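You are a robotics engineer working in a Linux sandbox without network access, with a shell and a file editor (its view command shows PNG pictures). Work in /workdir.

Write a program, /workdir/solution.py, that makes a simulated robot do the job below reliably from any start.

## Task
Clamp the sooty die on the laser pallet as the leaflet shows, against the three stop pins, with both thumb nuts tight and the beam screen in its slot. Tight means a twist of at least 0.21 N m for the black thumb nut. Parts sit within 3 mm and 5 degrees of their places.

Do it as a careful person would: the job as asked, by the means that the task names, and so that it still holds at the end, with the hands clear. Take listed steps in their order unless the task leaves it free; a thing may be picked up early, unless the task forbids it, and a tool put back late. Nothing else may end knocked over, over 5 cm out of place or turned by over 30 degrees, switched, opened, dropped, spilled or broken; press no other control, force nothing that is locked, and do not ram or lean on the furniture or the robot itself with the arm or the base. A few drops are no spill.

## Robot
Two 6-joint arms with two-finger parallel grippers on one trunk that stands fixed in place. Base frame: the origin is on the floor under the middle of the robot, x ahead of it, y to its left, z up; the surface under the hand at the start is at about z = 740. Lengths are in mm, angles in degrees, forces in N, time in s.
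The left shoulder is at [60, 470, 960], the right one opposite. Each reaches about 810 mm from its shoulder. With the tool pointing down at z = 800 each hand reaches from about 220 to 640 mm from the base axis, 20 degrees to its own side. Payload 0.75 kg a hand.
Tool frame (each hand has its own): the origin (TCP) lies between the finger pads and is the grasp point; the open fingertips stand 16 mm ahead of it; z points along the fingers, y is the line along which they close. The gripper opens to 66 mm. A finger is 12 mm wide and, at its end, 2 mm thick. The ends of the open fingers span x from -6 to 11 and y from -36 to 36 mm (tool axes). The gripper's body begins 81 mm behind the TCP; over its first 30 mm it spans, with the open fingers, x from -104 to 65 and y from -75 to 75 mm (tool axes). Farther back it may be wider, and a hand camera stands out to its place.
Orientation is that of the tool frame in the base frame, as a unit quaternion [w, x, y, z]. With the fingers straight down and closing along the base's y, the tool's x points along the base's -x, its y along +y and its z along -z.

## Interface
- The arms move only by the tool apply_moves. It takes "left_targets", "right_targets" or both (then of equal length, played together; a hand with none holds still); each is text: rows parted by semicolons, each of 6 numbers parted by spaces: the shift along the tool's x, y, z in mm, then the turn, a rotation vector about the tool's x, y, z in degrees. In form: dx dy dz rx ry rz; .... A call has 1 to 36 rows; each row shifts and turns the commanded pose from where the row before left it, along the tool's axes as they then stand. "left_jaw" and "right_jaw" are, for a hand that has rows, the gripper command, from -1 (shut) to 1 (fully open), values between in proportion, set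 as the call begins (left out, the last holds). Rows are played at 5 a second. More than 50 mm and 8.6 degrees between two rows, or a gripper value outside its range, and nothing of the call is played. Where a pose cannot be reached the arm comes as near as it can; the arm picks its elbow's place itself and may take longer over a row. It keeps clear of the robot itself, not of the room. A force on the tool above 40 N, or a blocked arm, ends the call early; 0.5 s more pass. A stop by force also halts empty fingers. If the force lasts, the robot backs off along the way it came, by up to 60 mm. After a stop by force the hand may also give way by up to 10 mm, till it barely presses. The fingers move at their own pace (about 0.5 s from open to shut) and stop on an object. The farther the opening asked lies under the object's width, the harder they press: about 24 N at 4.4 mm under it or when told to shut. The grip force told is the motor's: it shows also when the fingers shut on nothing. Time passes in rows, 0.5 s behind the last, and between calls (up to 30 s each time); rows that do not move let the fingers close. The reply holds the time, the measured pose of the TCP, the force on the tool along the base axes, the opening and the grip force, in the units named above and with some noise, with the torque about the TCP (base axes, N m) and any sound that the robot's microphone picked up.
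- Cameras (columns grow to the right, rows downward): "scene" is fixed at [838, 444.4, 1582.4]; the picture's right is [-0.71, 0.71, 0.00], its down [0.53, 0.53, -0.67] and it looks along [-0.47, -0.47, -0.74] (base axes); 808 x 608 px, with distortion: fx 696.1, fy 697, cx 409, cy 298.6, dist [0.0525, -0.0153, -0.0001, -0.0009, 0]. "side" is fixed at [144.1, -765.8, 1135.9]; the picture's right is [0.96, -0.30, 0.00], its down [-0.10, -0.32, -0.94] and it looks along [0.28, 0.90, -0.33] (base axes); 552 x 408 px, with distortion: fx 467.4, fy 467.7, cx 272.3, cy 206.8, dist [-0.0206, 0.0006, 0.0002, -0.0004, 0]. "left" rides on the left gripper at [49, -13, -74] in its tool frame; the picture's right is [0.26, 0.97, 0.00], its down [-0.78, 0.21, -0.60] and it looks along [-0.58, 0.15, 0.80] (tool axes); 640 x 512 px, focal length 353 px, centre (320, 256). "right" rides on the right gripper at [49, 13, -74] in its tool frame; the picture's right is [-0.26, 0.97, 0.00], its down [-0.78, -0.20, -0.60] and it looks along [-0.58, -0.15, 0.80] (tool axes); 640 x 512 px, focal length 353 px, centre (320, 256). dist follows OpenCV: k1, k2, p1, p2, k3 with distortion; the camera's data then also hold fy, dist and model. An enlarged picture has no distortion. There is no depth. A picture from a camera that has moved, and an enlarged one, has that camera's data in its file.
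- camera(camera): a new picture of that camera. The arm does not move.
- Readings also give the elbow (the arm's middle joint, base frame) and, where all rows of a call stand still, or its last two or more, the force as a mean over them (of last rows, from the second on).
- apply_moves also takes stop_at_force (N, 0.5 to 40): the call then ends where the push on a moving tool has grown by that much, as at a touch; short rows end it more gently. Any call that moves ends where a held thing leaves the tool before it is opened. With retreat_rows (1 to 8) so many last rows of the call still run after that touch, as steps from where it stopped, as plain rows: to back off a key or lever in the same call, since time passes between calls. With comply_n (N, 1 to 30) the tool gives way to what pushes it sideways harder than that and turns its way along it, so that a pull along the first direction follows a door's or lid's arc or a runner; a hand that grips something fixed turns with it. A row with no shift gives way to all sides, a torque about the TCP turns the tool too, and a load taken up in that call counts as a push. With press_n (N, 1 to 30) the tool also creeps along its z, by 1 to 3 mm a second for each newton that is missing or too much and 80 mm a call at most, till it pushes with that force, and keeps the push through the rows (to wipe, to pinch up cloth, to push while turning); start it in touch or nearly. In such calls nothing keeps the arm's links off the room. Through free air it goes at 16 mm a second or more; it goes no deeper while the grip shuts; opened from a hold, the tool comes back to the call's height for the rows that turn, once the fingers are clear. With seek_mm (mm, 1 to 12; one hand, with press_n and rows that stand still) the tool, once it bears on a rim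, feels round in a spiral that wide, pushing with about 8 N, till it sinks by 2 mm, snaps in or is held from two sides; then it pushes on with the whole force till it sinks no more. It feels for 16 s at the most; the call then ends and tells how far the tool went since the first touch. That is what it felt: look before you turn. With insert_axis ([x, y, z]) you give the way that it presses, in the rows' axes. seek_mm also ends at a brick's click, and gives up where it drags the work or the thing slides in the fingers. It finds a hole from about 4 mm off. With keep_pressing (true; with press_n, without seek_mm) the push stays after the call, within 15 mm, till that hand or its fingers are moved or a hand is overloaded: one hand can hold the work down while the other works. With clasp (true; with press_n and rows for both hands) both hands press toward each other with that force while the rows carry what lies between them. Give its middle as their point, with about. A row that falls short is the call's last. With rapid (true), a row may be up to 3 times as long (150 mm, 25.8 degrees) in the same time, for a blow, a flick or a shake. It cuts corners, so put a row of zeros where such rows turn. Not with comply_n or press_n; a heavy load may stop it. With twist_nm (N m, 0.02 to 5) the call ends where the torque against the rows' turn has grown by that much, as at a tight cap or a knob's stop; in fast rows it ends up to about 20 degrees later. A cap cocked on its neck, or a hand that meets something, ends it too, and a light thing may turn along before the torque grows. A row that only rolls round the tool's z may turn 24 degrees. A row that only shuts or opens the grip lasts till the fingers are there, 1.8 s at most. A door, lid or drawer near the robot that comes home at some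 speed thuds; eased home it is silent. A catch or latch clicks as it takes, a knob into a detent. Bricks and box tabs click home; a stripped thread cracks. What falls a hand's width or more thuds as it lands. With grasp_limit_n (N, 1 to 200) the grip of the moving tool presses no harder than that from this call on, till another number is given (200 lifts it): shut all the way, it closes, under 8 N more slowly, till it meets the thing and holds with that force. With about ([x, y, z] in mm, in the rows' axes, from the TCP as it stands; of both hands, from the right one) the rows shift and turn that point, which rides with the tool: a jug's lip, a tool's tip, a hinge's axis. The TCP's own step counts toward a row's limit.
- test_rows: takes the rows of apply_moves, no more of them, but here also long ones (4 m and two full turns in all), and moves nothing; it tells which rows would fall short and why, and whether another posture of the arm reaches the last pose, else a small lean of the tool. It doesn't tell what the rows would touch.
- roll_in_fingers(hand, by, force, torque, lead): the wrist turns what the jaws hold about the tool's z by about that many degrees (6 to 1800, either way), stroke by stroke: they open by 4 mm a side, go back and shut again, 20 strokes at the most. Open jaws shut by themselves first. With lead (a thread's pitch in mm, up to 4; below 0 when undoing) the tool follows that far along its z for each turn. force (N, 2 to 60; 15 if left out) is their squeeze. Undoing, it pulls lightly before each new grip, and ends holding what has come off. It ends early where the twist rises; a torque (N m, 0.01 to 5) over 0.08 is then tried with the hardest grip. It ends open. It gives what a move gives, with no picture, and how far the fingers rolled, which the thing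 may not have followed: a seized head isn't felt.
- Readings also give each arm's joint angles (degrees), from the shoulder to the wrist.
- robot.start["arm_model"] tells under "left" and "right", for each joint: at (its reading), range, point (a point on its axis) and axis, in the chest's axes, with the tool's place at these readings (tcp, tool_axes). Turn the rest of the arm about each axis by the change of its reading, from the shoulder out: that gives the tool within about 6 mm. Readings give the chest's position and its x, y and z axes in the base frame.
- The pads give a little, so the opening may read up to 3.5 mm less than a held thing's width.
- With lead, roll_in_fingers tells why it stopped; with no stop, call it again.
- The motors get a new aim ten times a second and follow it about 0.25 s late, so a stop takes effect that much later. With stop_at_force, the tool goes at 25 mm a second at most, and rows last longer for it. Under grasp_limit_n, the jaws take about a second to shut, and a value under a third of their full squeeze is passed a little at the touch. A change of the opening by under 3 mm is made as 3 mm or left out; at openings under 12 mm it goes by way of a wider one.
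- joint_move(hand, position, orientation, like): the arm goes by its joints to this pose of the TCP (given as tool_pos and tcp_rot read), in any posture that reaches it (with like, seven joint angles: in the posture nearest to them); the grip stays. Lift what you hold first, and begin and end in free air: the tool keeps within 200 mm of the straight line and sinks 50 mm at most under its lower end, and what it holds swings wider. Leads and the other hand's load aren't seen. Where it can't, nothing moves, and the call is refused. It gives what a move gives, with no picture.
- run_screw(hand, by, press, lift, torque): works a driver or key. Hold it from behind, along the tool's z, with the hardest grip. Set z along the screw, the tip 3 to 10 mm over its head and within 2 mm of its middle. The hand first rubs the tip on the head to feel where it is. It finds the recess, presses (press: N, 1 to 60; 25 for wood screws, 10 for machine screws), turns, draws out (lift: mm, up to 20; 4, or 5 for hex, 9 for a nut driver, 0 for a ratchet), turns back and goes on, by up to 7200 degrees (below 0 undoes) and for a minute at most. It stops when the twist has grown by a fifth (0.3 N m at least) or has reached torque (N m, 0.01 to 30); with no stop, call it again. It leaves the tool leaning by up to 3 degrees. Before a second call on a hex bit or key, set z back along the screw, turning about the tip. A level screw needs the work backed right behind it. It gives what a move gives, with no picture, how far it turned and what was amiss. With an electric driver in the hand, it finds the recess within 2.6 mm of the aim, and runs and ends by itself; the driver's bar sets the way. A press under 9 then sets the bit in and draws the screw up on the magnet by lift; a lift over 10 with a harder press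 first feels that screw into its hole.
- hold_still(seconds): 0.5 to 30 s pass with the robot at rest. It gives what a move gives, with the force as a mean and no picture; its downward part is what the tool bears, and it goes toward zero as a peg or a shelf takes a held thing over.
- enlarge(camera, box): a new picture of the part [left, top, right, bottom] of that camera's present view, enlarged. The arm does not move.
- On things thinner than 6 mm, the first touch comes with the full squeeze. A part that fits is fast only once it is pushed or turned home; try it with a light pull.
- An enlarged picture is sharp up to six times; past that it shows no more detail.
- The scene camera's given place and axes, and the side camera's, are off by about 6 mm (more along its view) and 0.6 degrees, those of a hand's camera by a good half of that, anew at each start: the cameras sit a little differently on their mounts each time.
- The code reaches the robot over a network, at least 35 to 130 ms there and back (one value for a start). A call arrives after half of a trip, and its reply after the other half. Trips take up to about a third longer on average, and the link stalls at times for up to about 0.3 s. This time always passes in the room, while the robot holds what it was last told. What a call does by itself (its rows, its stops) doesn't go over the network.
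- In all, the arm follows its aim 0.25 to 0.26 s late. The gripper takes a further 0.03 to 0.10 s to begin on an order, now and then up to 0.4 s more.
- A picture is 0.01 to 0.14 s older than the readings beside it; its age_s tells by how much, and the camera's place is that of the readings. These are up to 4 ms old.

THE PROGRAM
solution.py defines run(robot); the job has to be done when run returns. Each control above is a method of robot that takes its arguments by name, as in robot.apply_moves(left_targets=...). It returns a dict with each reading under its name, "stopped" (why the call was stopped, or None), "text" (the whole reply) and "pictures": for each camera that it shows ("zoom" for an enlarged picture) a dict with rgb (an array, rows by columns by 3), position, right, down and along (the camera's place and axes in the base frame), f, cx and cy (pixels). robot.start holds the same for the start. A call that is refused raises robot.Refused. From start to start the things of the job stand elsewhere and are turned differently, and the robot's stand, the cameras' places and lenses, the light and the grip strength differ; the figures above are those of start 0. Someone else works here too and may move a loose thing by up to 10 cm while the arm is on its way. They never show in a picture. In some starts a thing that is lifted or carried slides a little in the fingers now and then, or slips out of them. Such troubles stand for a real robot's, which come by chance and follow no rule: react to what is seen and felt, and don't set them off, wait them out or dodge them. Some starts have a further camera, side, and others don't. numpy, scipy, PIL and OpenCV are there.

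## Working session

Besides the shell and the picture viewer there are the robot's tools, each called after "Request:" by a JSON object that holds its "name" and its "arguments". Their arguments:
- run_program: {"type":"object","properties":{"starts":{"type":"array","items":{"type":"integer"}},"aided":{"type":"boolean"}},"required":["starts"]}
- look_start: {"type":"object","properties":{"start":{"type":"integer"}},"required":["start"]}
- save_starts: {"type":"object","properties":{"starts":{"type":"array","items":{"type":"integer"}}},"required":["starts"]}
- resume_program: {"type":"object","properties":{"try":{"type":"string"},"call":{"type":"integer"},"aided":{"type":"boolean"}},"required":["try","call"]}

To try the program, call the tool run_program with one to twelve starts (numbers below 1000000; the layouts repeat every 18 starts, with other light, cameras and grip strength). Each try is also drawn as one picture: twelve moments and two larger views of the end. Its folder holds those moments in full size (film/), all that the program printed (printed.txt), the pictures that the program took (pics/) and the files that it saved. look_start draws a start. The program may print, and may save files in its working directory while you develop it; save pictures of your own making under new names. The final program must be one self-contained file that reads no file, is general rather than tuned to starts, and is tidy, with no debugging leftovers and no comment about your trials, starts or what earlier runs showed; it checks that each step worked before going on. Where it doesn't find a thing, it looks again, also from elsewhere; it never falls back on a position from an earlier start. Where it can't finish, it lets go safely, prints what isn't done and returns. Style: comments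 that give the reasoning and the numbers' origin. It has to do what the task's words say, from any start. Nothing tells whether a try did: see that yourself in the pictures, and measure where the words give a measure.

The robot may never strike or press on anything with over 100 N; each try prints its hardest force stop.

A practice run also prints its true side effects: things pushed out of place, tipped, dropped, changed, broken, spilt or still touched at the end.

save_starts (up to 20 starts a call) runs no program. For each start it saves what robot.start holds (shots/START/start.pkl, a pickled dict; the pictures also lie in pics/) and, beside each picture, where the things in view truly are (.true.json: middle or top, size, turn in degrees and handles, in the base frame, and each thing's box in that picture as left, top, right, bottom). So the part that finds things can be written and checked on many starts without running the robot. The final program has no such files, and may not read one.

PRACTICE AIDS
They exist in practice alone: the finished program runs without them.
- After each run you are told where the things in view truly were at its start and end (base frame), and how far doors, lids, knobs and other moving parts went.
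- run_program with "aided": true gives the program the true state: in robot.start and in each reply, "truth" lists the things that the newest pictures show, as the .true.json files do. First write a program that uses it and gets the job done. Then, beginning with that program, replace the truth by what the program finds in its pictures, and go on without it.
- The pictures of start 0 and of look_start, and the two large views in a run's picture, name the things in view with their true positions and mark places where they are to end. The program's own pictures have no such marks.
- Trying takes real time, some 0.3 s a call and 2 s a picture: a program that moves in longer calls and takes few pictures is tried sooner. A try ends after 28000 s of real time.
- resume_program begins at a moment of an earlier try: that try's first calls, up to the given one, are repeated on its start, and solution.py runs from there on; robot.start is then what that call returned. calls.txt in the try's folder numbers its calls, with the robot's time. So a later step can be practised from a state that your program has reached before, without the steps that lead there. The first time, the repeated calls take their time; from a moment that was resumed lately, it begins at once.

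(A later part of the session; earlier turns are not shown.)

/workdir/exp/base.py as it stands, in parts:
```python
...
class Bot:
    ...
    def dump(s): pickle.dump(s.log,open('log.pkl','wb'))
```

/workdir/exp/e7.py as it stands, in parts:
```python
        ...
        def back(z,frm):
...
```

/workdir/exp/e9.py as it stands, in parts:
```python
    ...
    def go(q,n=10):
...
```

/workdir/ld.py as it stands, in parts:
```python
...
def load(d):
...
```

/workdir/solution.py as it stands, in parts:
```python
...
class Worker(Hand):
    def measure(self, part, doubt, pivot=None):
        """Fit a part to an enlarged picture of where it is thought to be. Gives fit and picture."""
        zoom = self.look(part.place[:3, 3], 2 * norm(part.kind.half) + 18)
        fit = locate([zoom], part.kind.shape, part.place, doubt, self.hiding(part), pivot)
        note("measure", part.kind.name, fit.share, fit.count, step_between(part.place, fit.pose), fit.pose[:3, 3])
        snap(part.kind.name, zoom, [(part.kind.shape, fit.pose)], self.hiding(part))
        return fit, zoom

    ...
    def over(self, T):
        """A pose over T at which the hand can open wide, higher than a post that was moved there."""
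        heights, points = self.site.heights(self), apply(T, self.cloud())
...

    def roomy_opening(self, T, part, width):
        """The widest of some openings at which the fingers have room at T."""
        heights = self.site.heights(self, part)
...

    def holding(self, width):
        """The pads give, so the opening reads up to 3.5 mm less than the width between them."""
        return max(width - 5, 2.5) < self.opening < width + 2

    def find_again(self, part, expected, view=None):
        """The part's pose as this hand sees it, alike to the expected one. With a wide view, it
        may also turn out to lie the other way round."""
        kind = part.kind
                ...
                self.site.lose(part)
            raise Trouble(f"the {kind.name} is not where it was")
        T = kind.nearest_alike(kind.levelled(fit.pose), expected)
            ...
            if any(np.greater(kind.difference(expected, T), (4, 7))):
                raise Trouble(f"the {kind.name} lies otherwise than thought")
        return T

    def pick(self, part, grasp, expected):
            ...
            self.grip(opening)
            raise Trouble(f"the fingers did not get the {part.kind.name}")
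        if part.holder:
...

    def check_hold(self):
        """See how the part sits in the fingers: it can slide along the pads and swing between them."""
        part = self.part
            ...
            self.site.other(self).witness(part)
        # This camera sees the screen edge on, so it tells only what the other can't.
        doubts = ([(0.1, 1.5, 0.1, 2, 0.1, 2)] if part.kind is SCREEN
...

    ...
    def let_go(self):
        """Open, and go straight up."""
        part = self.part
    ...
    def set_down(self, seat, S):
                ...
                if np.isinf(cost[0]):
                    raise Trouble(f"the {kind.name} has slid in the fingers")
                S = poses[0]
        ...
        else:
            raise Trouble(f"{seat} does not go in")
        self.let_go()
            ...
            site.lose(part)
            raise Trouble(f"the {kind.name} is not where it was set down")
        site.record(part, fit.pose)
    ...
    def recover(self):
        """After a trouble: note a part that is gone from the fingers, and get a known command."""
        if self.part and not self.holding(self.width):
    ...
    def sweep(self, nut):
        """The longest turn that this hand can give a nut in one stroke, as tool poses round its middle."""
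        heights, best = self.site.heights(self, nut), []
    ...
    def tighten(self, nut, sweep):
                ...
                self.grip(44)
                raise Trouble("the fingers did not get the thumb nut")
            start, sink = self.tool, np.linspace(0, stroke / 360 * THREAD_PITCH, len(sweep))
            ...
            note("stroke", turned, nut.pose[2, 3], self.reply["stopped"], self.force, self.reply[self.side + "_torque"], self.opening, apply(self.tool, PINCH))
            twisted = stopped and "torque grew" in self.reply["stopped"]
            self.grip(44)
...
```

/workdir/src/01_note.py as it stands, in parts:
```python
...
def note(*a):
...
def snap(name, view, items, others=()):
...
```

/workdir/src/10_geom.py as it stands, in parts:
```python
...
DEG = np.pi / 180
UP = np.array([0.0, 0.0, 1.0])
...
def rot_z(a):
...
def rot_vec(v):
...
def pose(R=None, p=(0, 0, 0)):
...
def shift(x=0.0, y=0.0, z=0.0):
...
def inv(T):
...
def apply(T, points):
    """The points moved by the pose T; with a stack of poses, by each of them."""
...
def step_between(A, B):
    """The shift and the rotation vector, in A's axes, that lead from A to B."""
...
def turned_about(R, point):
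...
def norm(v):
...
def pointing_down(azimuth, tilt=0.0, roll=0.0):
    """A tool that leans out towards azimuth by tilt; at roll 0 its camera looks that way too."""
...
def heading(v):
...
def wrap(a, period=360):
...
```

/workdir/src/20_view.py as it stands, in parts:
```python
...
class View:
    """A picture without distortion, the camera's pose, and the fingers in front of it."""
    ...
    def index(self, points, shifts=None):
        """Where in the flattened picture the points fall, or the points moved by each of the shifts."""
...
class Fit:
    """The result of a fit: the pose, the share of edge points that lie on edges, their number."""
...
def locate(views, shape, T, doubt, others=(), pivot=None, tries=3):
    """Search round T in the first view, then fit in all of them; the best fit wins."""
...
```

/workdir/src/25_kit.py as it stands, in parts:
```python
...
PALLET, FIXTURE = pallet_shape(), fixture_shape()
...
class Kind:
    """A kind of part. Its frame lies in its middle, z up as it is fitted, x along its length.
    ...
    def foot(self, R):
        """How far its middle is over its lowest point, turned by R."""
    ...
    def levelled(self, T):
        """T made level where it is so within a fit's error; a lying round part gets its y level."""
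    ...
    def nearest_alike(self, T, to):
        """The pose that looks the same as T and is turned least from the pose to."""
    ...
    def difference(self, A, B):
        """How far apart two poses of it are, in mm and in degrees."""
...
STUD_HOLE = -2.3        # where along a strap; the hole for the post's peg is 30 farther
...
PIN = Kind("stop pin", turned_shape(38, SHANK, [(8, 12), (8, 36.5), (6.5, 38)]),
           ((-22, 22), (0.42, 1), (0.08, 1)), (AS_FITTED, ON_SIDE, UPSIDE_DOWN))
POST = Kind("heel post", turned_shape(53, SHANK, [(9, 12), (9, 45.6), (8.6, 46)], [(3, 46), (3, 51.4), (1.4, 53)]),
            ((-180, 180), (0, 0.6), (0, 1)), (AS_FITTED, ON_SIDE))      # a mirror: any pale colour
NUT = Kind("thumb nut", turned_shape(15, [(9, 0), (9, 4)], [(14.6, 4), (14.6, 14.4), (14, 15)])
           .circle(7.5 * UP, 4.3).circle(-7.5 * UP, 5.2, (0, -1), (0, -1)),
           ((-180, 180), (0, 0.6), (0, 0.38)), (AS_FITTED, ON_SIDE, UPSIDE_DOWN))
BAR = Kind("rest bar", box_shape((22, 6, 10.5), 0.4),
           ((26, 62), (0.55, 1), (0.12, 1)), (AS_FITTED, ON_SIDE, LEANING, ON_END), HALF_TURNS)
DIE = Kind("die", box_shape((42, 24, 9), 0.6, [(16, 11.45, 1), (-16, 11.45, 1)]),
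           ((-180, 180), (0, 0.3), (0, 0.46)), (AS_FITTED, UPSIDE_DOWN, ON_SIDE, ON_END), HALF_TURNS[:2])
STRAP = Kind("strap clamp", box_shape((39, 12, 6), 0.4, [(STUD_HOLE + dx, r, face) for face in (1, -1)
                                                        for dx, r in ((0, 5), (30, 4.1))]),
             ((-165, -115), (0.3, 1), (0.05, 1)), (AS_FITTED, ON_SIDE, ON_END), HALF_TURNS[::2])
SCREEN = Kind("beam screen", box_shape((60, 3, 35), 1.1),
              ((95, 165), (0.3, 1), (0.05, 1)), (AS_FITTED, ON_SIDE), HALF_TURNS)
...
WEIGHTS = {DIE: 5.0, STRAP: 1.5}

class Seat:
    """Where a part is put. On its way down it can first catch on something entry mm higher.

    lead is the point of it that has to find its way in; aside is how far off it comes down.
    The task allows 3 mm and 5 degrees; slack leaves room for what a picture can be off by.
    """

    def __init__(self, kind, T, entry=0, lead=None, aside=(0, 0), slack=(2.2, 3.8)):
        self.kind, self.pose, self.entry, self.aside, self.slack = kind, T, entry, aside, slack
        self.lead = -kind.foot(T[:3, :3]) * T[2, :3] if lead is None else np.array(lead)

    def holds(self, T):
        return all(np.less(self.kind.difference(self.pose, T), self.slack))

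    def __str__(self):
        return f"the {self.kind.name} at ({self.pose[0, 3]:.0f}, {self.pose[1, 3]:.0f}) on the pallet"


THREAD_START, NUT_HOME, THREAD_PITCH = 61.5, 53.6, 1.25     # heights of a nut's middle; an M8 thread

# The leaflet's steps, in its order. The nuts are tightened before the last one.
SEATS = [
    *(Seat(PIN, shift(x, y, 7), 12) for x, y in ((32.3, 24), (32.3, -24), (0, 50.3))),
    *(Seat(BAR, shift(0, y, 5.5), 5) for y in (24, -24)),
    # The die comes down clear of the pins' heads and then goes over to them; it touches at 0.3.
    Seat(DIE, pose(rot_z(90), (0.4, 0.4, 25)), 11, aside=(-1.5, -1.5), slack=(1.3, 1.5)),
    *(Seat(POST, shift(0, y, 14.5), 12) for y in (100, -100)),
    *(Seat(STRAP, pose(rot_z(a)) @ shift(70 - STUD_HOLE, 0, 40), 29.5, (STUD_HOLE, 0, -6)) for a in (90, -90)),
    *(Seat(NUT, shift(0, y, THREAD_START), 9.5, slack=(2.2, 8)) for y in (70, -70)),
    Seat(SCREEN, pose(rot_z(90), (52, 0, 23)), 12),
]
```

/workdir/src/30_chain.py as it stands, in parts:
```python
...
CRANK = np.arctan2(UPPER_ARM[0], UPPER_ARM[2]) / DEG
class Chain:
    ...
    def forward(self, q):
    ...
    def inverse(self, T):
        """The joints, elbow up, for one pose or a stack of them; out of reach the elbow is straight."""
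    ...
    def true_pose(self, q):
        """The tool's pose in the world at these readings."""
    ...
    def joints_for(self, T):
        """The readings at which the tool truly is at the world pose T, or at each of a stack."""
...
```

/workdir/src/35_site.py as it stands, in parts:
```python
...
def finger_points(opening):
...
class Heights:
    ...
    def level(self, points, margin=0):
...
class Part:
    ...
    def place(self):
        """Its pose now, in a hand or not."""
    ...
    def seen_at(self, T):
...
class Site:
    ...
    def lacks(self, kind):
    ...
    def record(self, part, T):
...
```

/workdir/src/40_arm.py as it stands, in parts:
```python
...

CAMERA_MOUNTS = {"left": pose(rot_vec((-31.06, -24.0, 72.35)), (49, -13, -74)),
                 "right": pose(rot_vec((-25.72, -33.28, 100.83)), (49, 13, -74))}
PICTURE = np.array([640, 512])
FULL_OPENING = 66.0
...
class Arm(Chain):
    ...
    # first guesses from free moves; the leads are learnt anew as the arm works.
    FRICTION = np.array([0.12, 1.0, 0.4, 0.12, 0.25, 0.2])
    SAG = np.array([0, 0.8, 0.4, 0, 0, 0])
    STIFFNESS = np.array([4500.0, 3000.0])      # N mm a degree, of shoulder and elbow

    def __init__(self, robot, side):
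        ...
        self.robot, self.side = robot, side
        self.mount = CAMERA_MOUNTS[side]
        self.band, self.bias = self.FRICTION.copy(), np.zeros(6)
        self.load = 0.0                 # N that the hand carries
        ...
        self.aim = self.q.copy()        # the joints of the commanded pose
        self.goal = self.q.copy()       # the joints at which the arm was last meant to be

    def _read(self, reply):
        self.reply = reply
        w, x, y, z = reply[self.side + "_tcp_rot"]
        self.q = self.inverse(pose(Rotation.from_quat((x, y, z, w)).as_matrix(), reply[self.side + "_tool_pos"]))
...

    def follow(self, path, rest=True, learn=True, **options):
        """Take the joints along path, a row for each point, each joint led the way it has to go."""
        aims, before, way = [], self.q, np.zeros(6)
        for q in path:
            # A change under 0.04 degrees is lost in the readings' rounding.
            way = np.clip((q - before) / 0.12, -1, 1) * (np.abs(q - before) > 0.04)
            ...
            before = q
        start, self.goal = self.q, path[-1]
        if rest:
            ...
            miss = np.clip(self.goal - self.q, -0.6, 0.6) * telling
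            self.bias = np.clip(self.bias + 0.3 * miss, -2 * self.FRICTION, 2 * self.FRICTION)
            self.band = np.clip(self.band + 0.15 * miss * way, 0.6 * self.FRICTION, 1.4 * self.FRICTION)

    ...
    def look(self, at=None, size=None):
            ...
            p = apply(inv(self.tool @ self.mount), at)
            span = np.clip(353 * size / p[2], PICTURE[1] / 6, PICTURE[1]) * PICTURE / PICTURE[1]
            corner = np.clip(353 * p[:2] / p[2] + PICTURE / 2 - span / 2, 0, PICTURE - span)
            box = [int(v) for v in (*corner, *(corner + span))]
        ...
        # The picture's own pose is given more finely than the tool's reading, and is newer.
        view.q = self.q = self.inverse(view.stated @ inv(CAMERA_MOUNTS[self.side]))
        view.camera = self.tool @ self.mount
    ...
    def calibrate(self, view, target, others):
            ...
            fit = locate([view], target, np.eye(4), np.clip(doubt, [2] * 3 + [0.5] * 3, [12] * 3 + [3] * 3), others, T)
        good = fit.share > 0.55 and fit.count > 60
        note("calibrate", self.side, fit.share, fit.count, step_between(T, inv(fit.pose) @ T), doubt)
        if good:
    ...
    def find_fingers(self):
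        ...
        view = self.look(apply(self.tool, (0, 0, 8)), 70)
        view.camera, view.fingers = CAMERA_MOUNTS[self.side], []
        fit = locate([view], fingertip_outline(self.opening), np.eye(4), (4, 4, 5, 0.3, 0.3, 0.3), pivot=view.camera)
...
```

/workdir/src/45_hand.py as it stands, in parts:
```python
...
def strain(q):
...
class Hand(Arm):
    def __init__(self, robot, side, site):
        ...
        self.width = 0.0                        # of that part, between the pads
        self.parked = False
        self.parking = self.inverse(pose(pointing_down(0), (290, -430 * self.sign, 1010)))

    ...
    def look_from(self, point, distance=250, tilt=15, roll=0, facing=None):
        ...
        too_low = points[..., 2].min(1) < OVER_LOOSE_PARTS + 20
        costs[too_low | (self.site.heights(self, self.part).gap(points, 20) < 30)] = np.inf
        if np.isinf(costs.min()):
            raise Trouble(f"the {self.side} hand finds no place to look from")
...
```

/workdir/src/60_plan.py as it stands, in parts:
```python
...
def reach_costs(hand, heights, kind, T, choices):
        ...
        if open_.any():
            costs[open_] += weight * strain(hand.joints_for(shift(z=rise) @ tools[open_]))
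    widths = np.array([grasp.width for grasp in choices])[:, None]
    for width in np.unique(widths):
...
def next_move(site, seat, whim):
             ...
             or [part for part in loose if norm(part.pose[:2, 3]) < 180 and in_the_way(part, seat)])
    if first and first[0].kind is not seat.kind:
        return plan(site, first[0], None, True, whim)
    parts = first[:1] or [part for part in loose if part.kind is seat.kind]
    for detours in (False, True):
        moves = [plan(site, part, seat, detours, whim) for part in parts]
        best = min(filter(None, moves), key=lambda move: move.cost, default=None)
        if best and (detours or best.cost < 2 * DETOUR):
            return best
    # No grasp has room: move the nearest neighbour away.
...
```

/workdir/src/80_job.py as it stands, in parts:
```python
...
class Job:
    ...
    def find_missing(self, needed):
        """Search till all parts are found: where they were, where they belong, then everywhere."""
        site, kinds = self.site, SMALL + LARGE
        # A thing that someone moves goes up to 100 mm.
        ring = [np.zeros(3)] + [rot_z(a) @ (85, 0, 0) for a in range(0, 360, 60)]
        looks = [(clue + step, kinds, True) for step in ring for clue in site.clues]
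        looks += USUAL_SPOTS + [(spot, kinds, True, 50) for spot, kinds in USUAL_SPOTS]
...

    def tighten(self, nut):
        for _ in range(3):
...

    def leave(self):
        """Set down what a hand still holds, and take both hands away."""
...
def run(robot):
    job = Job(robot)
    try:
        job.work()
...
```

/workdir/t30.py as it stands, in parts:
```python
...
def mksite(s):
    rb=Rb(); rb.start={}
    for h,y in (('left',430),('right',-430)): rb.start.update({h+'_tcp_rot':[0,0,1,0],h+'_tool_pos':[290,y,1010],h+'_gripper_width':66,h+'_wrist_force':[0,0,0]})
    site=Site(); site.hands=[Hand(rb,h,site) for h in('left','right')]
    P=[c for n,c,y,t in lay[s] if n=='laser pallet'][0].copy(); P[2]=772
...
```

```bash
cd /workdir && cp -r src src_v1 && python - <<'EOF'
import re
def sub(path, old, new, cnt=1):
    s=open(path).read()
    assert s.count(old)>=1, (path, old)
    assert cnt!=1 or s.count(old)==1, (path, old, s.count(old))
    open(path,'w').write(s.replace(old,new))

# ---- kit: seats
s=open('src/25_kit.py').read()
a=s.index('class Seat:'); b=s.index('THREAD_START, NUT_HOME')
s=s[:a]+'''class Seat:
    """Where a part is put. On its way down it can first catch on something entry mm higher.

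    lead is the point of it that has to find its way in. It comes down off its place by aside and
    turned about that point by rock, and once past the entry goes as far over to the other side.
    The task allows 3 mm and 5 degrees; slack leaves room for what a picture can be off by.
    """

    def __init__(self, kind, T, entry=0, lead=None, aside=(0, 0), rock=(0, 0, 0), slack=(2.2, 3.8)):
        self.kind, self.pose, self.entry, self.slack = kind, T, entry, slack
        self.aside, self.rock = np.array(aside), np.array(rock)
        self.lead = apply(T, -kind.foot(T[:3, :3]) * T[2, :3] if lead is None else lead)

    def way_in(self):
        """The motions that take the part from its place to each step of its way there, and beyond.

        The steps are so short that catching on a rim does no harm.
        """
        steps = [(self.entry + z, 1, 1) for z in (3, 1, -1, -3)]
        if self.aside.any():
            steps += [(self.entry - 3.5, side, 1) for side in (0, -1)]
        if self.rock.any():
            steps += [(self.entry - 3.7, -1, share) for share in (0.6, 0.25, 0)]
        steps += [(z, -0.7, 0) for z in np.arange(self.entry - 5.5, -7.5, -2.5)]
        return [shift(*side * self.aside, z) @ turned_about(rot_vec(share * self.rock), self.lead)
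                for z, side, share in steps]

    def holds(self, T):
        return all(np.less(self.kind.difference(self.pose, T), self.slack))

    def __str__(self):
        return f"the {self.kind.name} at ({self.pose[0, 3]:.0f}, {self.pose[1, 3]:.0f}) on the pallet"


'''+s[b:]
a=s.index('SEATS = [')
s=s[:a]+'''SEATS = [
    *(Seat(PIN, shift(x, y, 7), 12) for x, y in ((32.3, 24), (32.3, -24), (0, 50.3))),
    # Pockets and slot leave under half a millimetre: one end goes in first and feels for its wall.
    *(Seat(BAR, shift(0, y, 5.5), 5, (-22, 0, -10.5), (2.2, 0), (0, -10, 0)) for y in (24, -24)),
    # The die comes down clear of the pins' heads and then goes over against them; it touches at 0.3.
    Seat(DIE, pose(rot_z(90), (0.5, 0.5, 25)), 11, aside=(-1.6, -1.6), slack=(1.7, 2)),
    *(Seat(POST, shift(0, y, 14.5), 12) for y in (100, -100)),
    *(Seat(STRAP, pose(rot_z(a)) @ shift(70 - STUD_HOLE, 0, 40), 29.5, (STUD_HOLE, 0, -6)) for a in (90, -90)),
    *(Seat(NUT, shift(0, y, THREAD_START), 9.5, slack=(2.2, 8)) for y in (70, -70)),
    Seat(SCREEN, pose(rot_z(90), (52, 0, 23)), 12, (-60, 0, -35), (0, 3.5), (5, 0, 0)),
]
'''
open('src/25_kit.py','w').write(s)

# ---- arm
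p='src/40_arm.py'
s=open(p).read()
a=s.index('CAMERA_MOUNTS = {'); b=s.index('PICTURE = ')
open(p,'w').write(s[:a]+s[b:])
sub(p,'''    FRICTION = np.array([0.12, 1.0, 0.4, 0.12, 0.25, 0.2])
    SAG = np.array([0, 0.8, 0.4, 0, 0, 0])
    STIFFNESS = np.array([4500.0, 3000.0])      # N mm a degree, of shoulder and elbow
''','''    FRICTION = np.array([0.12, 1.12, 0.37, 0.1, 0.15, 0.13])
    SAG = np.array([0, 0.9, 0.36, 0, 0, 0])
    STIFFNESS = np.array([4500.0, 3000.0])      # N mm a degree, of shoulder and elbow
    LIFTS = 11.9        # N m that the shoulder is sure to raise; it holds and lowers far more
''')
sub(p,'''        self.mount = CAMERA_MOUNTS[side]
''','')
sub(p,'''        self.goal = self.q.copy()       # the joints at which the arm was last meant to be
''','''        self.goal = self.q.copy()       # the joints at which the arm was last meant to be
        first = View(robot.start["pictures"][side])
        self.focal = first.f
        self.mount = self.stated_mount = inv(self.forward(self.q)) @ first.stated
''')
sub(p,'''    def follow(self, path, rest=True, learn=True, **options):
        """Take the joints along path, a row for each point, each joint led the way it has to go."""
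        aims, before, way = [], self.q, np.zeros(6)
        for q in path:
''','''    def moment(self, q, load):
        """What the weight of the arm's three links and of a load puts on the shoulder, in N m."""
        upper, fore = (q[..., 1] + CRANK) * DEG, (q[..., 1] + q[..., 2]) * DEG
        roll, pitch = q[..., 3] * DEG, q[..., 4] * DEG
        hand = np.sin(fore) * np.cos(pitch) + np.cos(fore) * np.sin(pitch) * np.cos(roll)
        return (6.6 + 0.3 * load) * np.sin(upper) + (3.9 + 0.3 * load) * np.sin(fore) + (0.7 + 0.2 * load) * hand

    def bearable(self, q, before):
        """q; but a shoulder that is too laden to rise stays, and the tool leans in to reach the same point."""
        if q[1] >= before[1] or self.moment(before, self.load) < self.LIFTS:
            return q
        T, axis = self.forward(q), rot_z(self.sign * q[0])[:, 1]
        leaning = self.inverse(np.array([turned_about(rot_vec(a * axis), T[:3, 3]) @ T for a in np.arange(0, 50, 0.1)]))
        q = leaning[np.abs(leaning[:, 1] - before[1]).argmin()]
        return np.r_[q[0], before[1], q[2:]]

    def follow(self, path, rest=True, learn=True, **options):
        """Take the joints along path, a row for each point, each joint led the way it has to go."""
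        aims, before, way = [], self.q, np.zeros(6)
        for q in path:
            q = self.bearable(q, before)
''')
sub(p,'start, self.goal = self.q, path[-1]','self.goal = before')
sub(p,'0.3 * miss, -2','0.2 * miss, -2')
sub(p,'0.15 * miss * way','0.1 * miss * way')
sub(p,'353 * size','self.focal * size')
sub(p,'353 * p[:2]','self.focal * p[:2]')
sub(p,'inv(CAMERA_MOUNTS[self.side]))','inv(self.stated_mount))')
sub(p,'view.camera, view.fingers = CAMERA_MOUNTS[self.side], []','view.camera, view.fingers = self.stated_mount, []')
sub(p,'''        good = fit.share > 0.55 and fit.count > 60
''','''        # Close over a stud little else of the pallet shows, and that little has to fit well.
        good = fit.share > 0.55 and fit.count > 60 or fit.share > 0.8 and fit.count > 15
''')

# ---- hand
p='src/45_hand.py'
sub(p,'''        self.parked = False
        self.parking''','''        self.parked, self.watching = False, None
        self.parking''')
sub(p,'''        self.parked = False
        self.follow(self.line(start''','''        self.parked, self.watching = False, None
        self.follow(self.line(start''')
sub(p,'''        costs[too_low | (self.site.heights(self, self.part).gap(points, 20) < 30)] = np.inf
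''','''        heights = self.site.heights(self, self.part)
        # Never over the other hand, which has to be free to rise.
        costs[too_low | (heights.level(points, 20).max(1) > 150) | (heights.gap(points, 20) < 30)] = np.inf
''')

# ---- plan
p='src/60_plan.py'
sub(p,'''            costs[open_] += weight * strain(hand.joints_for(shift(z=rise) @ tools[open_]))
''','''            q = hand.joints_for(shift(z=rise) @ tools[open_])
            overload = np.maximum(hand.moment(q, WEIGHTS.get(kind, 0)) - hand.LIFTS + 0.3, 0)
            costs[open_] += weight * (strain(q) + 2 * overload)
''')
sub(p,'''    if first and first[0].kind is not seat.kind:
        return plan(site, first[0], None, True, whim)
''','''    if first and first[0].kind is not seat.kind:
        return plan(site, first[0], None, True, whim)
    if first and first[0].holder and whim > 1 and seat.kind is not SCREEN:
        # This hold has failed more than once: set the part down and take it anew.
        move = plan(site, first[0], None, True, whim)
        if move:
            return move
''')
sub(p,'best.cost < 2 * DETOUR','best.cost < DETOUR + 1.5')
EOF
cat > src/70_work.py <<'EOF'
# ---------------------------------------------------------------------------
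# Handling parts. Each step is measured in the hand's own pictures, against the
# part or the pallet, so that the arm's model has to be right only over centimetres.
# ---------------------------------------------------------------------------

PINCH = np.array([PAD, 0, 12])      # amid the pads, in the tool's frame
# Where to aim, in turn, if a part catches on a rim: the holes take it from about 1 mm off.
NUDGES = [(0, 0), (0, 0), (0.6, 0.6), (-0.6, -0.6), (0.6, -0.6), (-0.6, 0.6)]
TWIST = 0.30        # N m: the task's 0.21 and a margin for the reading; the pads slip at about 0.55
TURN_STEP = 7.5     # degrees in a row; the robot allows 8.6


class Worker(Hand):
    def measure(self, part, doubts, pivot=None):
        """Fit a part to an enlarged picture of where it is thought to be. Gives fit and picture.

        A rounded edge shows as two lines, so one picture tells a part's distance only to a few
        millimetres. Of the doubts, the narrowest first, a wider one has to fit clearly better.
        """
        zoom = self.look(part.place[:3, 3], 2 * norm(part.kind.half) + 18)
        best = Fit(part.place)
        for doubt in doubts:
            fit = locate([zoom], part.kind.shape, part.place, doubt, self.hiding(part), pivot)
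            note("fit", part.kind.name, fit.share, fit.count, step_between(part.place, fit.pose), fit.pose[:3, 3])
            if not best.good or fit.merit > 1.25 * best.merit:
                best = fit
        note("measure", part.kind.name, best.share, best.count, step_between(part.place, best.pose), best.pose[:3, 3])
        snap(part.kind.name, zoom, [(part.kind.shape, best.pose)], self.hiding(part))
        return best, zoom

    def hiding(self, part=None):
        return self.site.covers(self, part) + [(FIXTURE, np.eye(4))]

    def over(self, T):
        """A pose over T at which the hand can open wide, higher than a post that was moved there."""
        heights, points = self.site.heights(self), apply(T, self.cloud())
        rise = max(45, 38 - points[:, 2].min())
        while heights.gap(points + rise * UP, 9) < 6 and rise < 150:
            rise += 5
        return shift(z=rise) @ T

    def roomy_opening(self, T, part, width):
        """The widest of some openings at which the fingers have room at T."""
        heights = self.site.heights(self, part)
        for opening in np.minimum(width + np.array([20, 14]), FULL_OPENING):
            wide, narrow = (heights.gap(apply(T, finger_points(o)), 3) for o in (opening, width + PLAY))
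            if wide > min(narrow, 3) - 0.3:
                return opening
        return width + PLAY

    def holding(self, width):
        """The pads give, so the opening reads up to 3.5 mm less than the width between them."""
        return max(width - 5, 2.5) < self.opening < width + 2

    def find_again(self, part, expected, view=None):
        """The part's pose as this hand sees it, alike to the expected one. With a wide view, it
        may also turn out to lie the other way round."""
        kind, far = part.kind, 3 if view else 1.5
        fit, zoom = self.measure(part, [(far, far, 0.6, 0.8, 0.8, far + 1), (3, 3, 3, 4, 4, 5)], shift(*part.place[:3, 3]))
        if view and not part.holder:
            other = confirm(view, zoom, kind, [part.pose], self.hiding(part))
            fit = other if other.good and (other.merit > 1.15 * fit.merit or not fit.good) else fit
        if not fit.good:
            if not part.holder:
                self.site.lose(part)
            raise Trouble(f"the {kind.name} is not where it was")
        T = kind.nearest_alike(kind.levelled(fit.pose), expected)
        if not part.holder:
            part.seen_at(fit.pose)
            if any(np.greater(kind.difference(expected, T), (4, 7))):
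                raise Trouble(f"the {kind.name} lies otherwise than thought")
        return T

    def pick(self, part, grasp, expected):
        self.travel(self.over(expected @ grasp.tool), FULL_OPENING)
        seen = self.find_again(part, expected, self.take_view())
        T = seen @ grasp.tool
        opening = self.roomy_opening(T, part, grasp.width)
        self.glide(shift(z=32) @ T, 15, opening=opening)
        self.settle(shift(z=32) @ T, PINCH, 1.5, 3, 1.5, 3)
        self.glide(T, 7)
        # Someone may have moved it meanwhile; and from here it is seen against the fingers.
        seen = self.find_again(part, seen)
        self.settle(seen @ grasp.tool, PINCH, 1.0, 1.2, 1.5, 4)
        self.grip(0)
        note("shut", self.opening, self.force)
        if not self.holding(grasp.width):
            self.grip(opening)
            raise Trouble(f"the fingers did not get the {part.kind.name}")
        if part.holder:
            part.holder.let_go()
        self.part, self.hold, self.width, part.holder = part, inv(self.tool) @ seen, grasp.width, self
        self.load = WEIGHTS.get(part.kind, 0.0)
        # Slowly out of a ring, the rails or a hole.
        self.glide(shift(z=24) @ self.tool, 6, rest=False, learn=False)

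    def watch(self, part):
        """Measure a long part from the side: from over its end neither its height nor its pitch shows."""
        if self.watching is not part:
            middle = part.place[:3, 3]
            off = wrap(heading(part.place[:3, 1]) - self.outward(middle), 180)
            self.look_from(middle * (1, 1, 0.5), 230, 35, facing=self.outward(middle) + off - np.clip(off, -20, 20))
            self.watching = part
        self.take_view(PALLET)
        # Pocket, slot or pads fix where it is across its length.
        return self.measure(part, [(2, 0.1, 2.5, 0.7, 4, 0.7), (8, 0.2, 8, 1, 12, 1)])[0]

    def check_hold(self):
        """See how the part sits in the fingers: it can slide along the pads and swing between them."""
        part = self.part
        doubts = [(0.5, 1.5, 0.5, 2, 0.8, 2), (2.5, 1.5, 2.5, 2, 5, 2), (6, 1.5, 8, 3, 20, 3)]
        if part.kind is SCREEN:
            # This hand's camera sees the screen edge on, so it tells only what the other can't.
            watched, doubts = self.site.other(self).watch(part), [(0.1, 1.5, 0.1, 2, 0.1, 2)]
            if watched.good:
                self.hold = inv(self.tool) @ watched.pose
        fit, _ = self.measure(part, doubts, self.tool @ shift(*PINCH))
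        if fit.good:
            self.hold = inv(self.tool) @ fit.pose
        return watched.good if part.kind is SCREEN else fit.good

    def hover(self, seat, S):
        """The tool's pose with the part well over its place S, and over that place's neighbours."""
        gap = self.site.heights(self, self.part).gap(apply(S, self.part.kind.skin), 5)
        return shift(z=max(seat.entry + 18, 6 - gap)) @ S @ inv(self.hold)

    def lower(self, seat, S):
        """Lower the part to S step by step. Tells if it got there."""
        T = S @ inv(self.hold)
        lead = apply(inv(T), seat.lead)
        first, *steps = (motion @ T for motion in seat.way_in())
        if seat.rock.any():
            # The raised end comes down wide of the pin beside it.
            self.glide(shift(*-2.5 * seat.aside, 7) @ first, 8, rest=False, learn=False)
        self.glide(first, 8)
        self.settle(first, lead, 0.6 if seat.entry else 1.5, 1.5, 0.7, 5)
        for step in steps:
            self.follow([self.joints_for(step)], rest=False, learn=False)
            height, wished = (apply(E, lead)[2] - seat.lead[2] for E in (self.tool, step))
            note("down", wished, apply(self.tool, lead) - seat.lead, self.force)
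            # In free air the arm trails by 3 mm at most; 5.5 mm press with about 3 N.
            if height - wished > 5.5 or max(height, wished) < 0:
                break
        # The lowest rim that a part can catch on is that of a pocket, 5 mm up.
        return height < 2.8 or not seat.entry

    def let_go(self):
        """Open, and go straight up."""
        part = self.part
        opening = self.roomy_opening(self.tool, part, self.width)
        part.pose, part.holder, self.part, self.load = part.place, None, None, 0.0
        self.follow([self.q], learn=False)
        self.grip(opening)
        T = self.tool
        self.glide(shift(z=24) @ T, 6, rest=False, learn=False)
        self.glide(self.over(T), 12)

    def put_in(self, seat, S):
        """Bring the held part down into the seat, at S or a pose alike. Gives that pose."""
        part, kind = self.part, self.part.kind
        self.travel(self.hover(seat, S))
        for nudge in NUDGES:
            self.take_view(PALLET if seat in SEATS else FIXTURE)
            if not self.check_hold() and seat.entry:
                raise Trouble(f"the {kind.name} is not seen in the fingers")
            meant = self.true_pose(self.joints_for(self.hover(seat, S))) @ self.hold
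            if seat.entry and kind.difference(meant, part.place)[1] > 5:
                # It has swung in the fingers: the hand has to stand otherwise, if there is room for that.
                grasp = Grasp(inv(self.hold), self.width)
                cost, poses = reach_costs(self, self.site.heights(self, part), kind, seat.pose, [grasp])
                if np.isinf(cost[0]):
                    raise Trouble(f"the {kind.name} has slid in the fingers")
                S = poses[0]
                self.travel(self.hover(seat, S))
                self.take_view(PALLET)
            S = kind.nearest_alike(S, part.place)
            if self.lower(seat, shift(*nudge) @ S):
                return S
            self.glide(shift(z=seat.entry + 6) @ self.tool, 6, rest=False, learn=False)
            self.glide(self.hover(seat, S), 8)
        raise Trouble(f"{seat} does not go in")

    def set_down(self, seat, S):
        part, kind, site = self.part, self.part.kind, self.site
        S = self.put_in(seat, S)
        self.let_go()
        part.pose = S
        self.grip(FULL_OPENING)
        if seat.rock.any():
            fit = (site.other(self) if kind is SCREEN else self).watch(part)
        else:
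            self.take_view(PALLET if seat in SEATS else FIXTURE)
            fit, _ = self.measure(part, [(1.5, 1.5, 0.6, 1.5, 1.5, 2), (3, 3, 4, 5, 5, 5)], shift(*S[:3, 3]))
        if not fit.good:
            site.lose(part)
            raise Trouble(f"the {kind.name} is not where it was set down")
        site.record(part, fit.pose)
        note("PLACED", kind.name, part.seat, step_between(seat.pose, kind.nearest_alike(fit.pose, seat.pose)))
        # The pallet is not fastened, and creeps by fractions of a millimetre when it is worked on.
        for hand in site.hands:
            hand.spread[6:8, 6:8] += 0.3 ** 2 * np.eye(2)

    def carry_out(self, move):
        note("MOVE", self.side, move.part.kind.name, move.cost, move.seat, move.start[:3, 3], self.joints_for(move.start @ move.grasp.tool), self.joints_for(move.end @ move.grasp.tool))
        other = self.site.other(self)
        if not other.part:
            other.park()
        if not self.part:
            self.pick(move.part, move.grasp, move.start)
        other.park()
        if move.seat:
            self.set_down(move.seat, move.end)
        else:
            self.travel(move.end @ inv(self.hold))
            self.take_view()
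            if not self.check_hold():
                raise Trouble(f"the {move.part.kind.name} is not seen in the fingers")
            self.settle(move.end @ inv(self.hold), PINCH, 1.5, 2, 1.5, 3)
            other.park()

    def recover(self):
        """After a trouble: note a part that is gone from the fingers, and get a known command."""
        if self.part:
            self.grip(0)
            if not self.holding(self.width):
                self.site.lose(self.part)
                self.part.holder, self.part, self.load = None, None, 0.0
        if not self.aim_known:
            self.parked = False
            self.park()

    def sweep(self, nut):
        """The longest turn that this hand can give a nut in one stroke, as tool poses round its middle."""
        heights, best = self.site.heights(self, nut, alone=True), []
        home = shift(*nut.pose[:2, 3], NUT_HOME)
        for lean in (0, 10, 20, 30, 40):
            # Clockwise from above; the tips reach just under the rim's middle.
            tools = np.array([pose(pointing_down(self.outward(home[:3, 3]) + a, lean), (0, 0, lean / 12 - 0.5))
                              @ shift(-PAD, 0, -16) for a in np.arange(120, -121, -TURN_STEP)])
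            free = (strain(self.joints_for(home @ tools)) < 1.2) & (room_costs(heights, home @ tools, 36) < 2.5)
            for is_free, run in itertools.groupby(range(len(tools)), key=lambda k: free[k]):
                run = tools[list(run)]
                if is_free and len(run) > len(best) + 1:
                    best = run
        return best

    def stroke(self, nut, sweep):
        """Grip the nut, turn it, let go and come back. Gives the angle, and if the twist ended it."""
        fit, _ = self.measure(nut, [(1, 1, 2.5, 1.5, 1.5, 1)])
        middle = shift(*(fit.pose if fit.good else nut.pose)[:3, 3])
        self.glide(middle @ sweep[0], 8)
        self.settle(middle @ sweep[0], PINCH, 1.2, 1.2, 1.5, 3)
        self.grip(0)
        if not self.holding(29.5):
            self.grip(44)
            raise Trouble("the fingers did not get the thumb nut")
        sinks = np.arange(len(sweep)) * TURN_STEP / 360 * THREAD_PITCH
        path = np.array([self.joints_for(shift(z=-z) @ middle @ T) for z, T in zip(sinks, sweep)])
        try:
            self.follow(path[1:], rest=False, learn=False, twist_nm=TWIST)
        except Trouble:
            pass        # a stop is what the last strokes are meant to end in
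        stopped, at = self.reply["stopped"] or "", norm(path - self.q).argmin()
        note("stroke", at * TURN_STEP, middle[2, 3], stopped, self.force, self.reply[self.side + "_torque"], self.opening, apply(self.tool, PINCH), self.q - path[at])
        self.grip(44)
        nut.pose = shift(*nut.pose[:2, 3], max(middle[2, 3] - sinks[at], NUT_HOME))
        rise = 30 if stopped else 0
        if stopped:
            self.glide(shift(z=rise) @ self.tool, 8, learn=False)
            self.reset_aim()
        self.follow([self.joints_for(shift(z=rise) @ middle @ T) for T in sweep[at::-1]])
        return at * TURN_STEP, "torque grew" in stopped

    def screw_down(self, nut, sweep, tight):
        """Run the nut down to the strap. Tight, till two strokes in a row end at the twist, the second at once."""
        self.site.other(self).park()
        self.travel(self.over(shift(*nut.pose[:3, 3]) @ sweep[0]), FULL_OPENING)
        self.take_view(PALLET)
        self.grip(44)
        was_twisted = False
        # The thread takes 6.4 turns; a hand that slips on the rim needs more.
        for _ in range(int(11 * 360 / TURN_STEP / (len(sweep) - 1)) + 4):
            turned, twisted = self.stroke(nut, sweep)
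            left = nut.pose[2, 3] - NUT_HOME
            # Higher up than two turns, a twist is the joints' friction, not the strap.
            twisted = twisted and left < 2 * THREAD_PITCH
            if twisted and was_twisted and turned < 35 or not tight and (twisted or left < THREAD_PITCH):
                return True
            was_twisted = twisted
        return False
EOF
python - <<'EOF'
def sub(path, old, new):
    s=open(path).read()
    assert s.count(old)==1, (path, old, s.count(old))
    open(path,'w').write(s.replace(old,new))
p='/workdir/src/80_job.py'
sub(p,'''        site, kinds = self.site, SMALL + LARGE
''','''        site, kinds = self.site, SMALL + LARGE
        if not (site.clues or site.lacks(needed)):
            return
''')
s=open(p).read()
a=s.index('    def tighten(self, nut):'); b=s.index('    def leave(self):')
s=s[:a]+'''    def screw_down(self, nut, tight):
        for _ in range(3):
            try:
                hand, sweep = max(((hand, hand.sweep(nut)) for hand in self.hands), key=lambda pair: len(pair[1]))
                note("SWEEP", hand.side, len(sweep), nut.pose[:3, 3], tight)
                if len(sweep) > 4 and hand.screw_down(nut, sweep, tight):
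                    self.tight += [nut] * tight
                    return
            except Trouble as trouble:
                self.recover(trouble)
        raise Hopeless("a thumb nut does not get tight")

    def work(self):
        self.get_ready()
        for seat in SEATS[:-1]:
            checkpoint(self)
            self.fill(seat)
        # A toe presses the die outside its bar, so one strap tightened alone would tip it.
        first, second = (part for part in self.site.parts if part.kind is NUT)
        for nut, tight in ((first, False), (second, True), (first, True)):
            checkpoint(self)
            self.screw_down(nut, tight)
        checkpoint(self)
        self.fill(SEATS[-1])

'''+s[b:]
s=s.replace("    job = Job(robot)\n","    job = Job(Counting(robot))\n")
open(p,'w').write(s)
EOF
cat >> src/01_note.py <<'EOF'
import pickle as _pickle, io as _io
class Counting:
    def __init__(s, robot, n=0): s.r, s.n, s.start, s.Refused = robot, n, robot.start, robot.Refused
    def __getattr__(s, k):
        f = getattr(s.r, k)
        def g(**a):
            out = f(**a); s.n += 1; s.t = out.get('t', getattr(s, '_t', 0)); s._t = s.t; return out
        return g
    _t = 0
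def _named():
    d = {k: v for k, v in globals().items() if isinstance(v, (Kind, Shape)) or isinstance(v, type) and v.__module__ == Kind.__module__}
    d.update({'SEAT%d' % i: x for i, x in enumerate(SEATS)}); return d
def checkpoint(job):
    names = {id(v): k for k, v in _named().items()}; robot = job.hands[0].robot; names[id(robot)] = 'robot'
    class P(_pickle.Pickler):
        def persistent_id(s, o): return names.get(id(o))
    with open('state%04d.pkl' % robot.n, 'wb') as f: P(f, 2).dump(job)
    note('CHECKPOINT', robot.n, robot._t)
def restore(data, robot):
    names = dict(_named(), robot=Counting(robot))
    class U(_pickle.Unpickler):
        def persistent_load(s, k): return names[k]
    return U(_io.BytesIO(data)).load()
EOF
./mk.sh && python -c "import solution" && sed -i "s/rb=Rb(); rb.start={}/rb=Rb(); rb.start={'pictures':{}}/; s/^    site=Site(); site.hands/    for h,y in (('left',430),('right',-430)):\n        C=pose(rot_y(180),(290,y,1010))@MN[h]; rb.start['pictures'][h]=dict(rgb=np.zeros((8,8,3)),f=353,cx=320,cy=256,position=C[:3,3],right=C[:3,0],down=C[:3,1],along=C[:3,2])\n    site=Site(); site.hands/" t30.py && (python t30.py 0 1 2 3 4 5 6 7 8 > o1.txt & python t30.py 9 10 11 12 13 14 15 16 17 > o2.txt; wait; cat o1.txt o2.txt)
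```

```text
0 [424.  30.] 11s Rdie 5(20>20)
1 [474.  80.] 13s Ldie 13(40>40); Rreen 7(50>50)
2 [474. -20.] 20s Lpin 4(30>30); Lbar 20(0>0)@-124,220; Lbar 13(45>45)@-124,-20; Rdie 6(20>20); Lpost 8(10>10)@-124,-20; Rlamp 4(30>30)
3 [424.  80.] 11s Rdie 9(10>10)@-124,-10; Rreen 4(30>30)
4 [474.  80.] 16s Lpin 9(30>60); Rdie 13(20>20)@-124,0; Rreen 7(50>50)
5 [424.  80.] 15s Rdie 13(0>0)@-40,-190; Ldie 8(30>30); Rreen 4(30>30)
6 [474.  80.] 18s Rdie 20(20>20)@-40,-180; Ldie 12(40>40); Rreen 7(50>50)
7 [474.  30.] 21s Rdie 12(20>20)@-124,10; Ldie 4(20>20); Lpost 4(40>40); Lnut 17(40>50)@-112,210; Lnut 5(40>50); Rreen 4(40>40)
8 [424. 130.] 14s Rdie 10(0>0)@-40,-190; Ldie 5(30>30); Rreen 6(50>50)
9 [424.  30.] 11s Rdie 5(20>20)
10 [474.  80.] 12s Lpin 6(30>60); Ldie 14(40>40); Rreen 7(50>50)
11 [474.  30.] 28s Lpin 6(30>60); Lbar 8(0>0)@-124,0; Rdie 10(30>30); Lpost 4(40>40); Lnut 12(0>0)@-124,0; Rnut 5(40>50); Lnut 12(0>0)@-124,0; Rnut 5(40>50); Rreen 4(40>40)
12 [524.  30.] 31s Lpin 13(20>20)@-112,210; Lpin 5(40>50); Lbar 5(30>30); Rdie 27(40>50)@-112,20; Ldie 12(60>30); Lpost 9(0>0)@-112,0; Rlamp 7(0>0)@-124,-40; Rreen 14(40>40)@-134,-30; Lreen 5(40>40)
13 [424.  80.] 24s Rdie 13(0>0)@-40,-190; Ldie 8(30>30); Lpost 12(0>0)@-124,70; Rpost 5(40>50); Rreen 4(30>30)
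14 [424. 130.] 16s Rdie 10(0>0)@-40,-190; Ldie 5(30>30); Rreen 6(50>50)
15 [524.  80.] 18s Rdie 33(10>10)@-40,-240; Rdie 27(40>50)@-100,-20; Ldie 8(60>30); Lpost 6(40>40); Rlamp 4(40>40); Rreen 14(40>40)@-134,-80
16 [474.  80.] 12s Rdie 15(20>20)@-124,-10; Rreen 7(50>50)
17 [424. -70.] 31s Lpin 7(0>0)@-124,50; Lpin 12(0>0)@-112,260; Lpin 5(40>50); Lbar 7(0>0)@-124,50; Lpost 8(0>0)@-124,50
```

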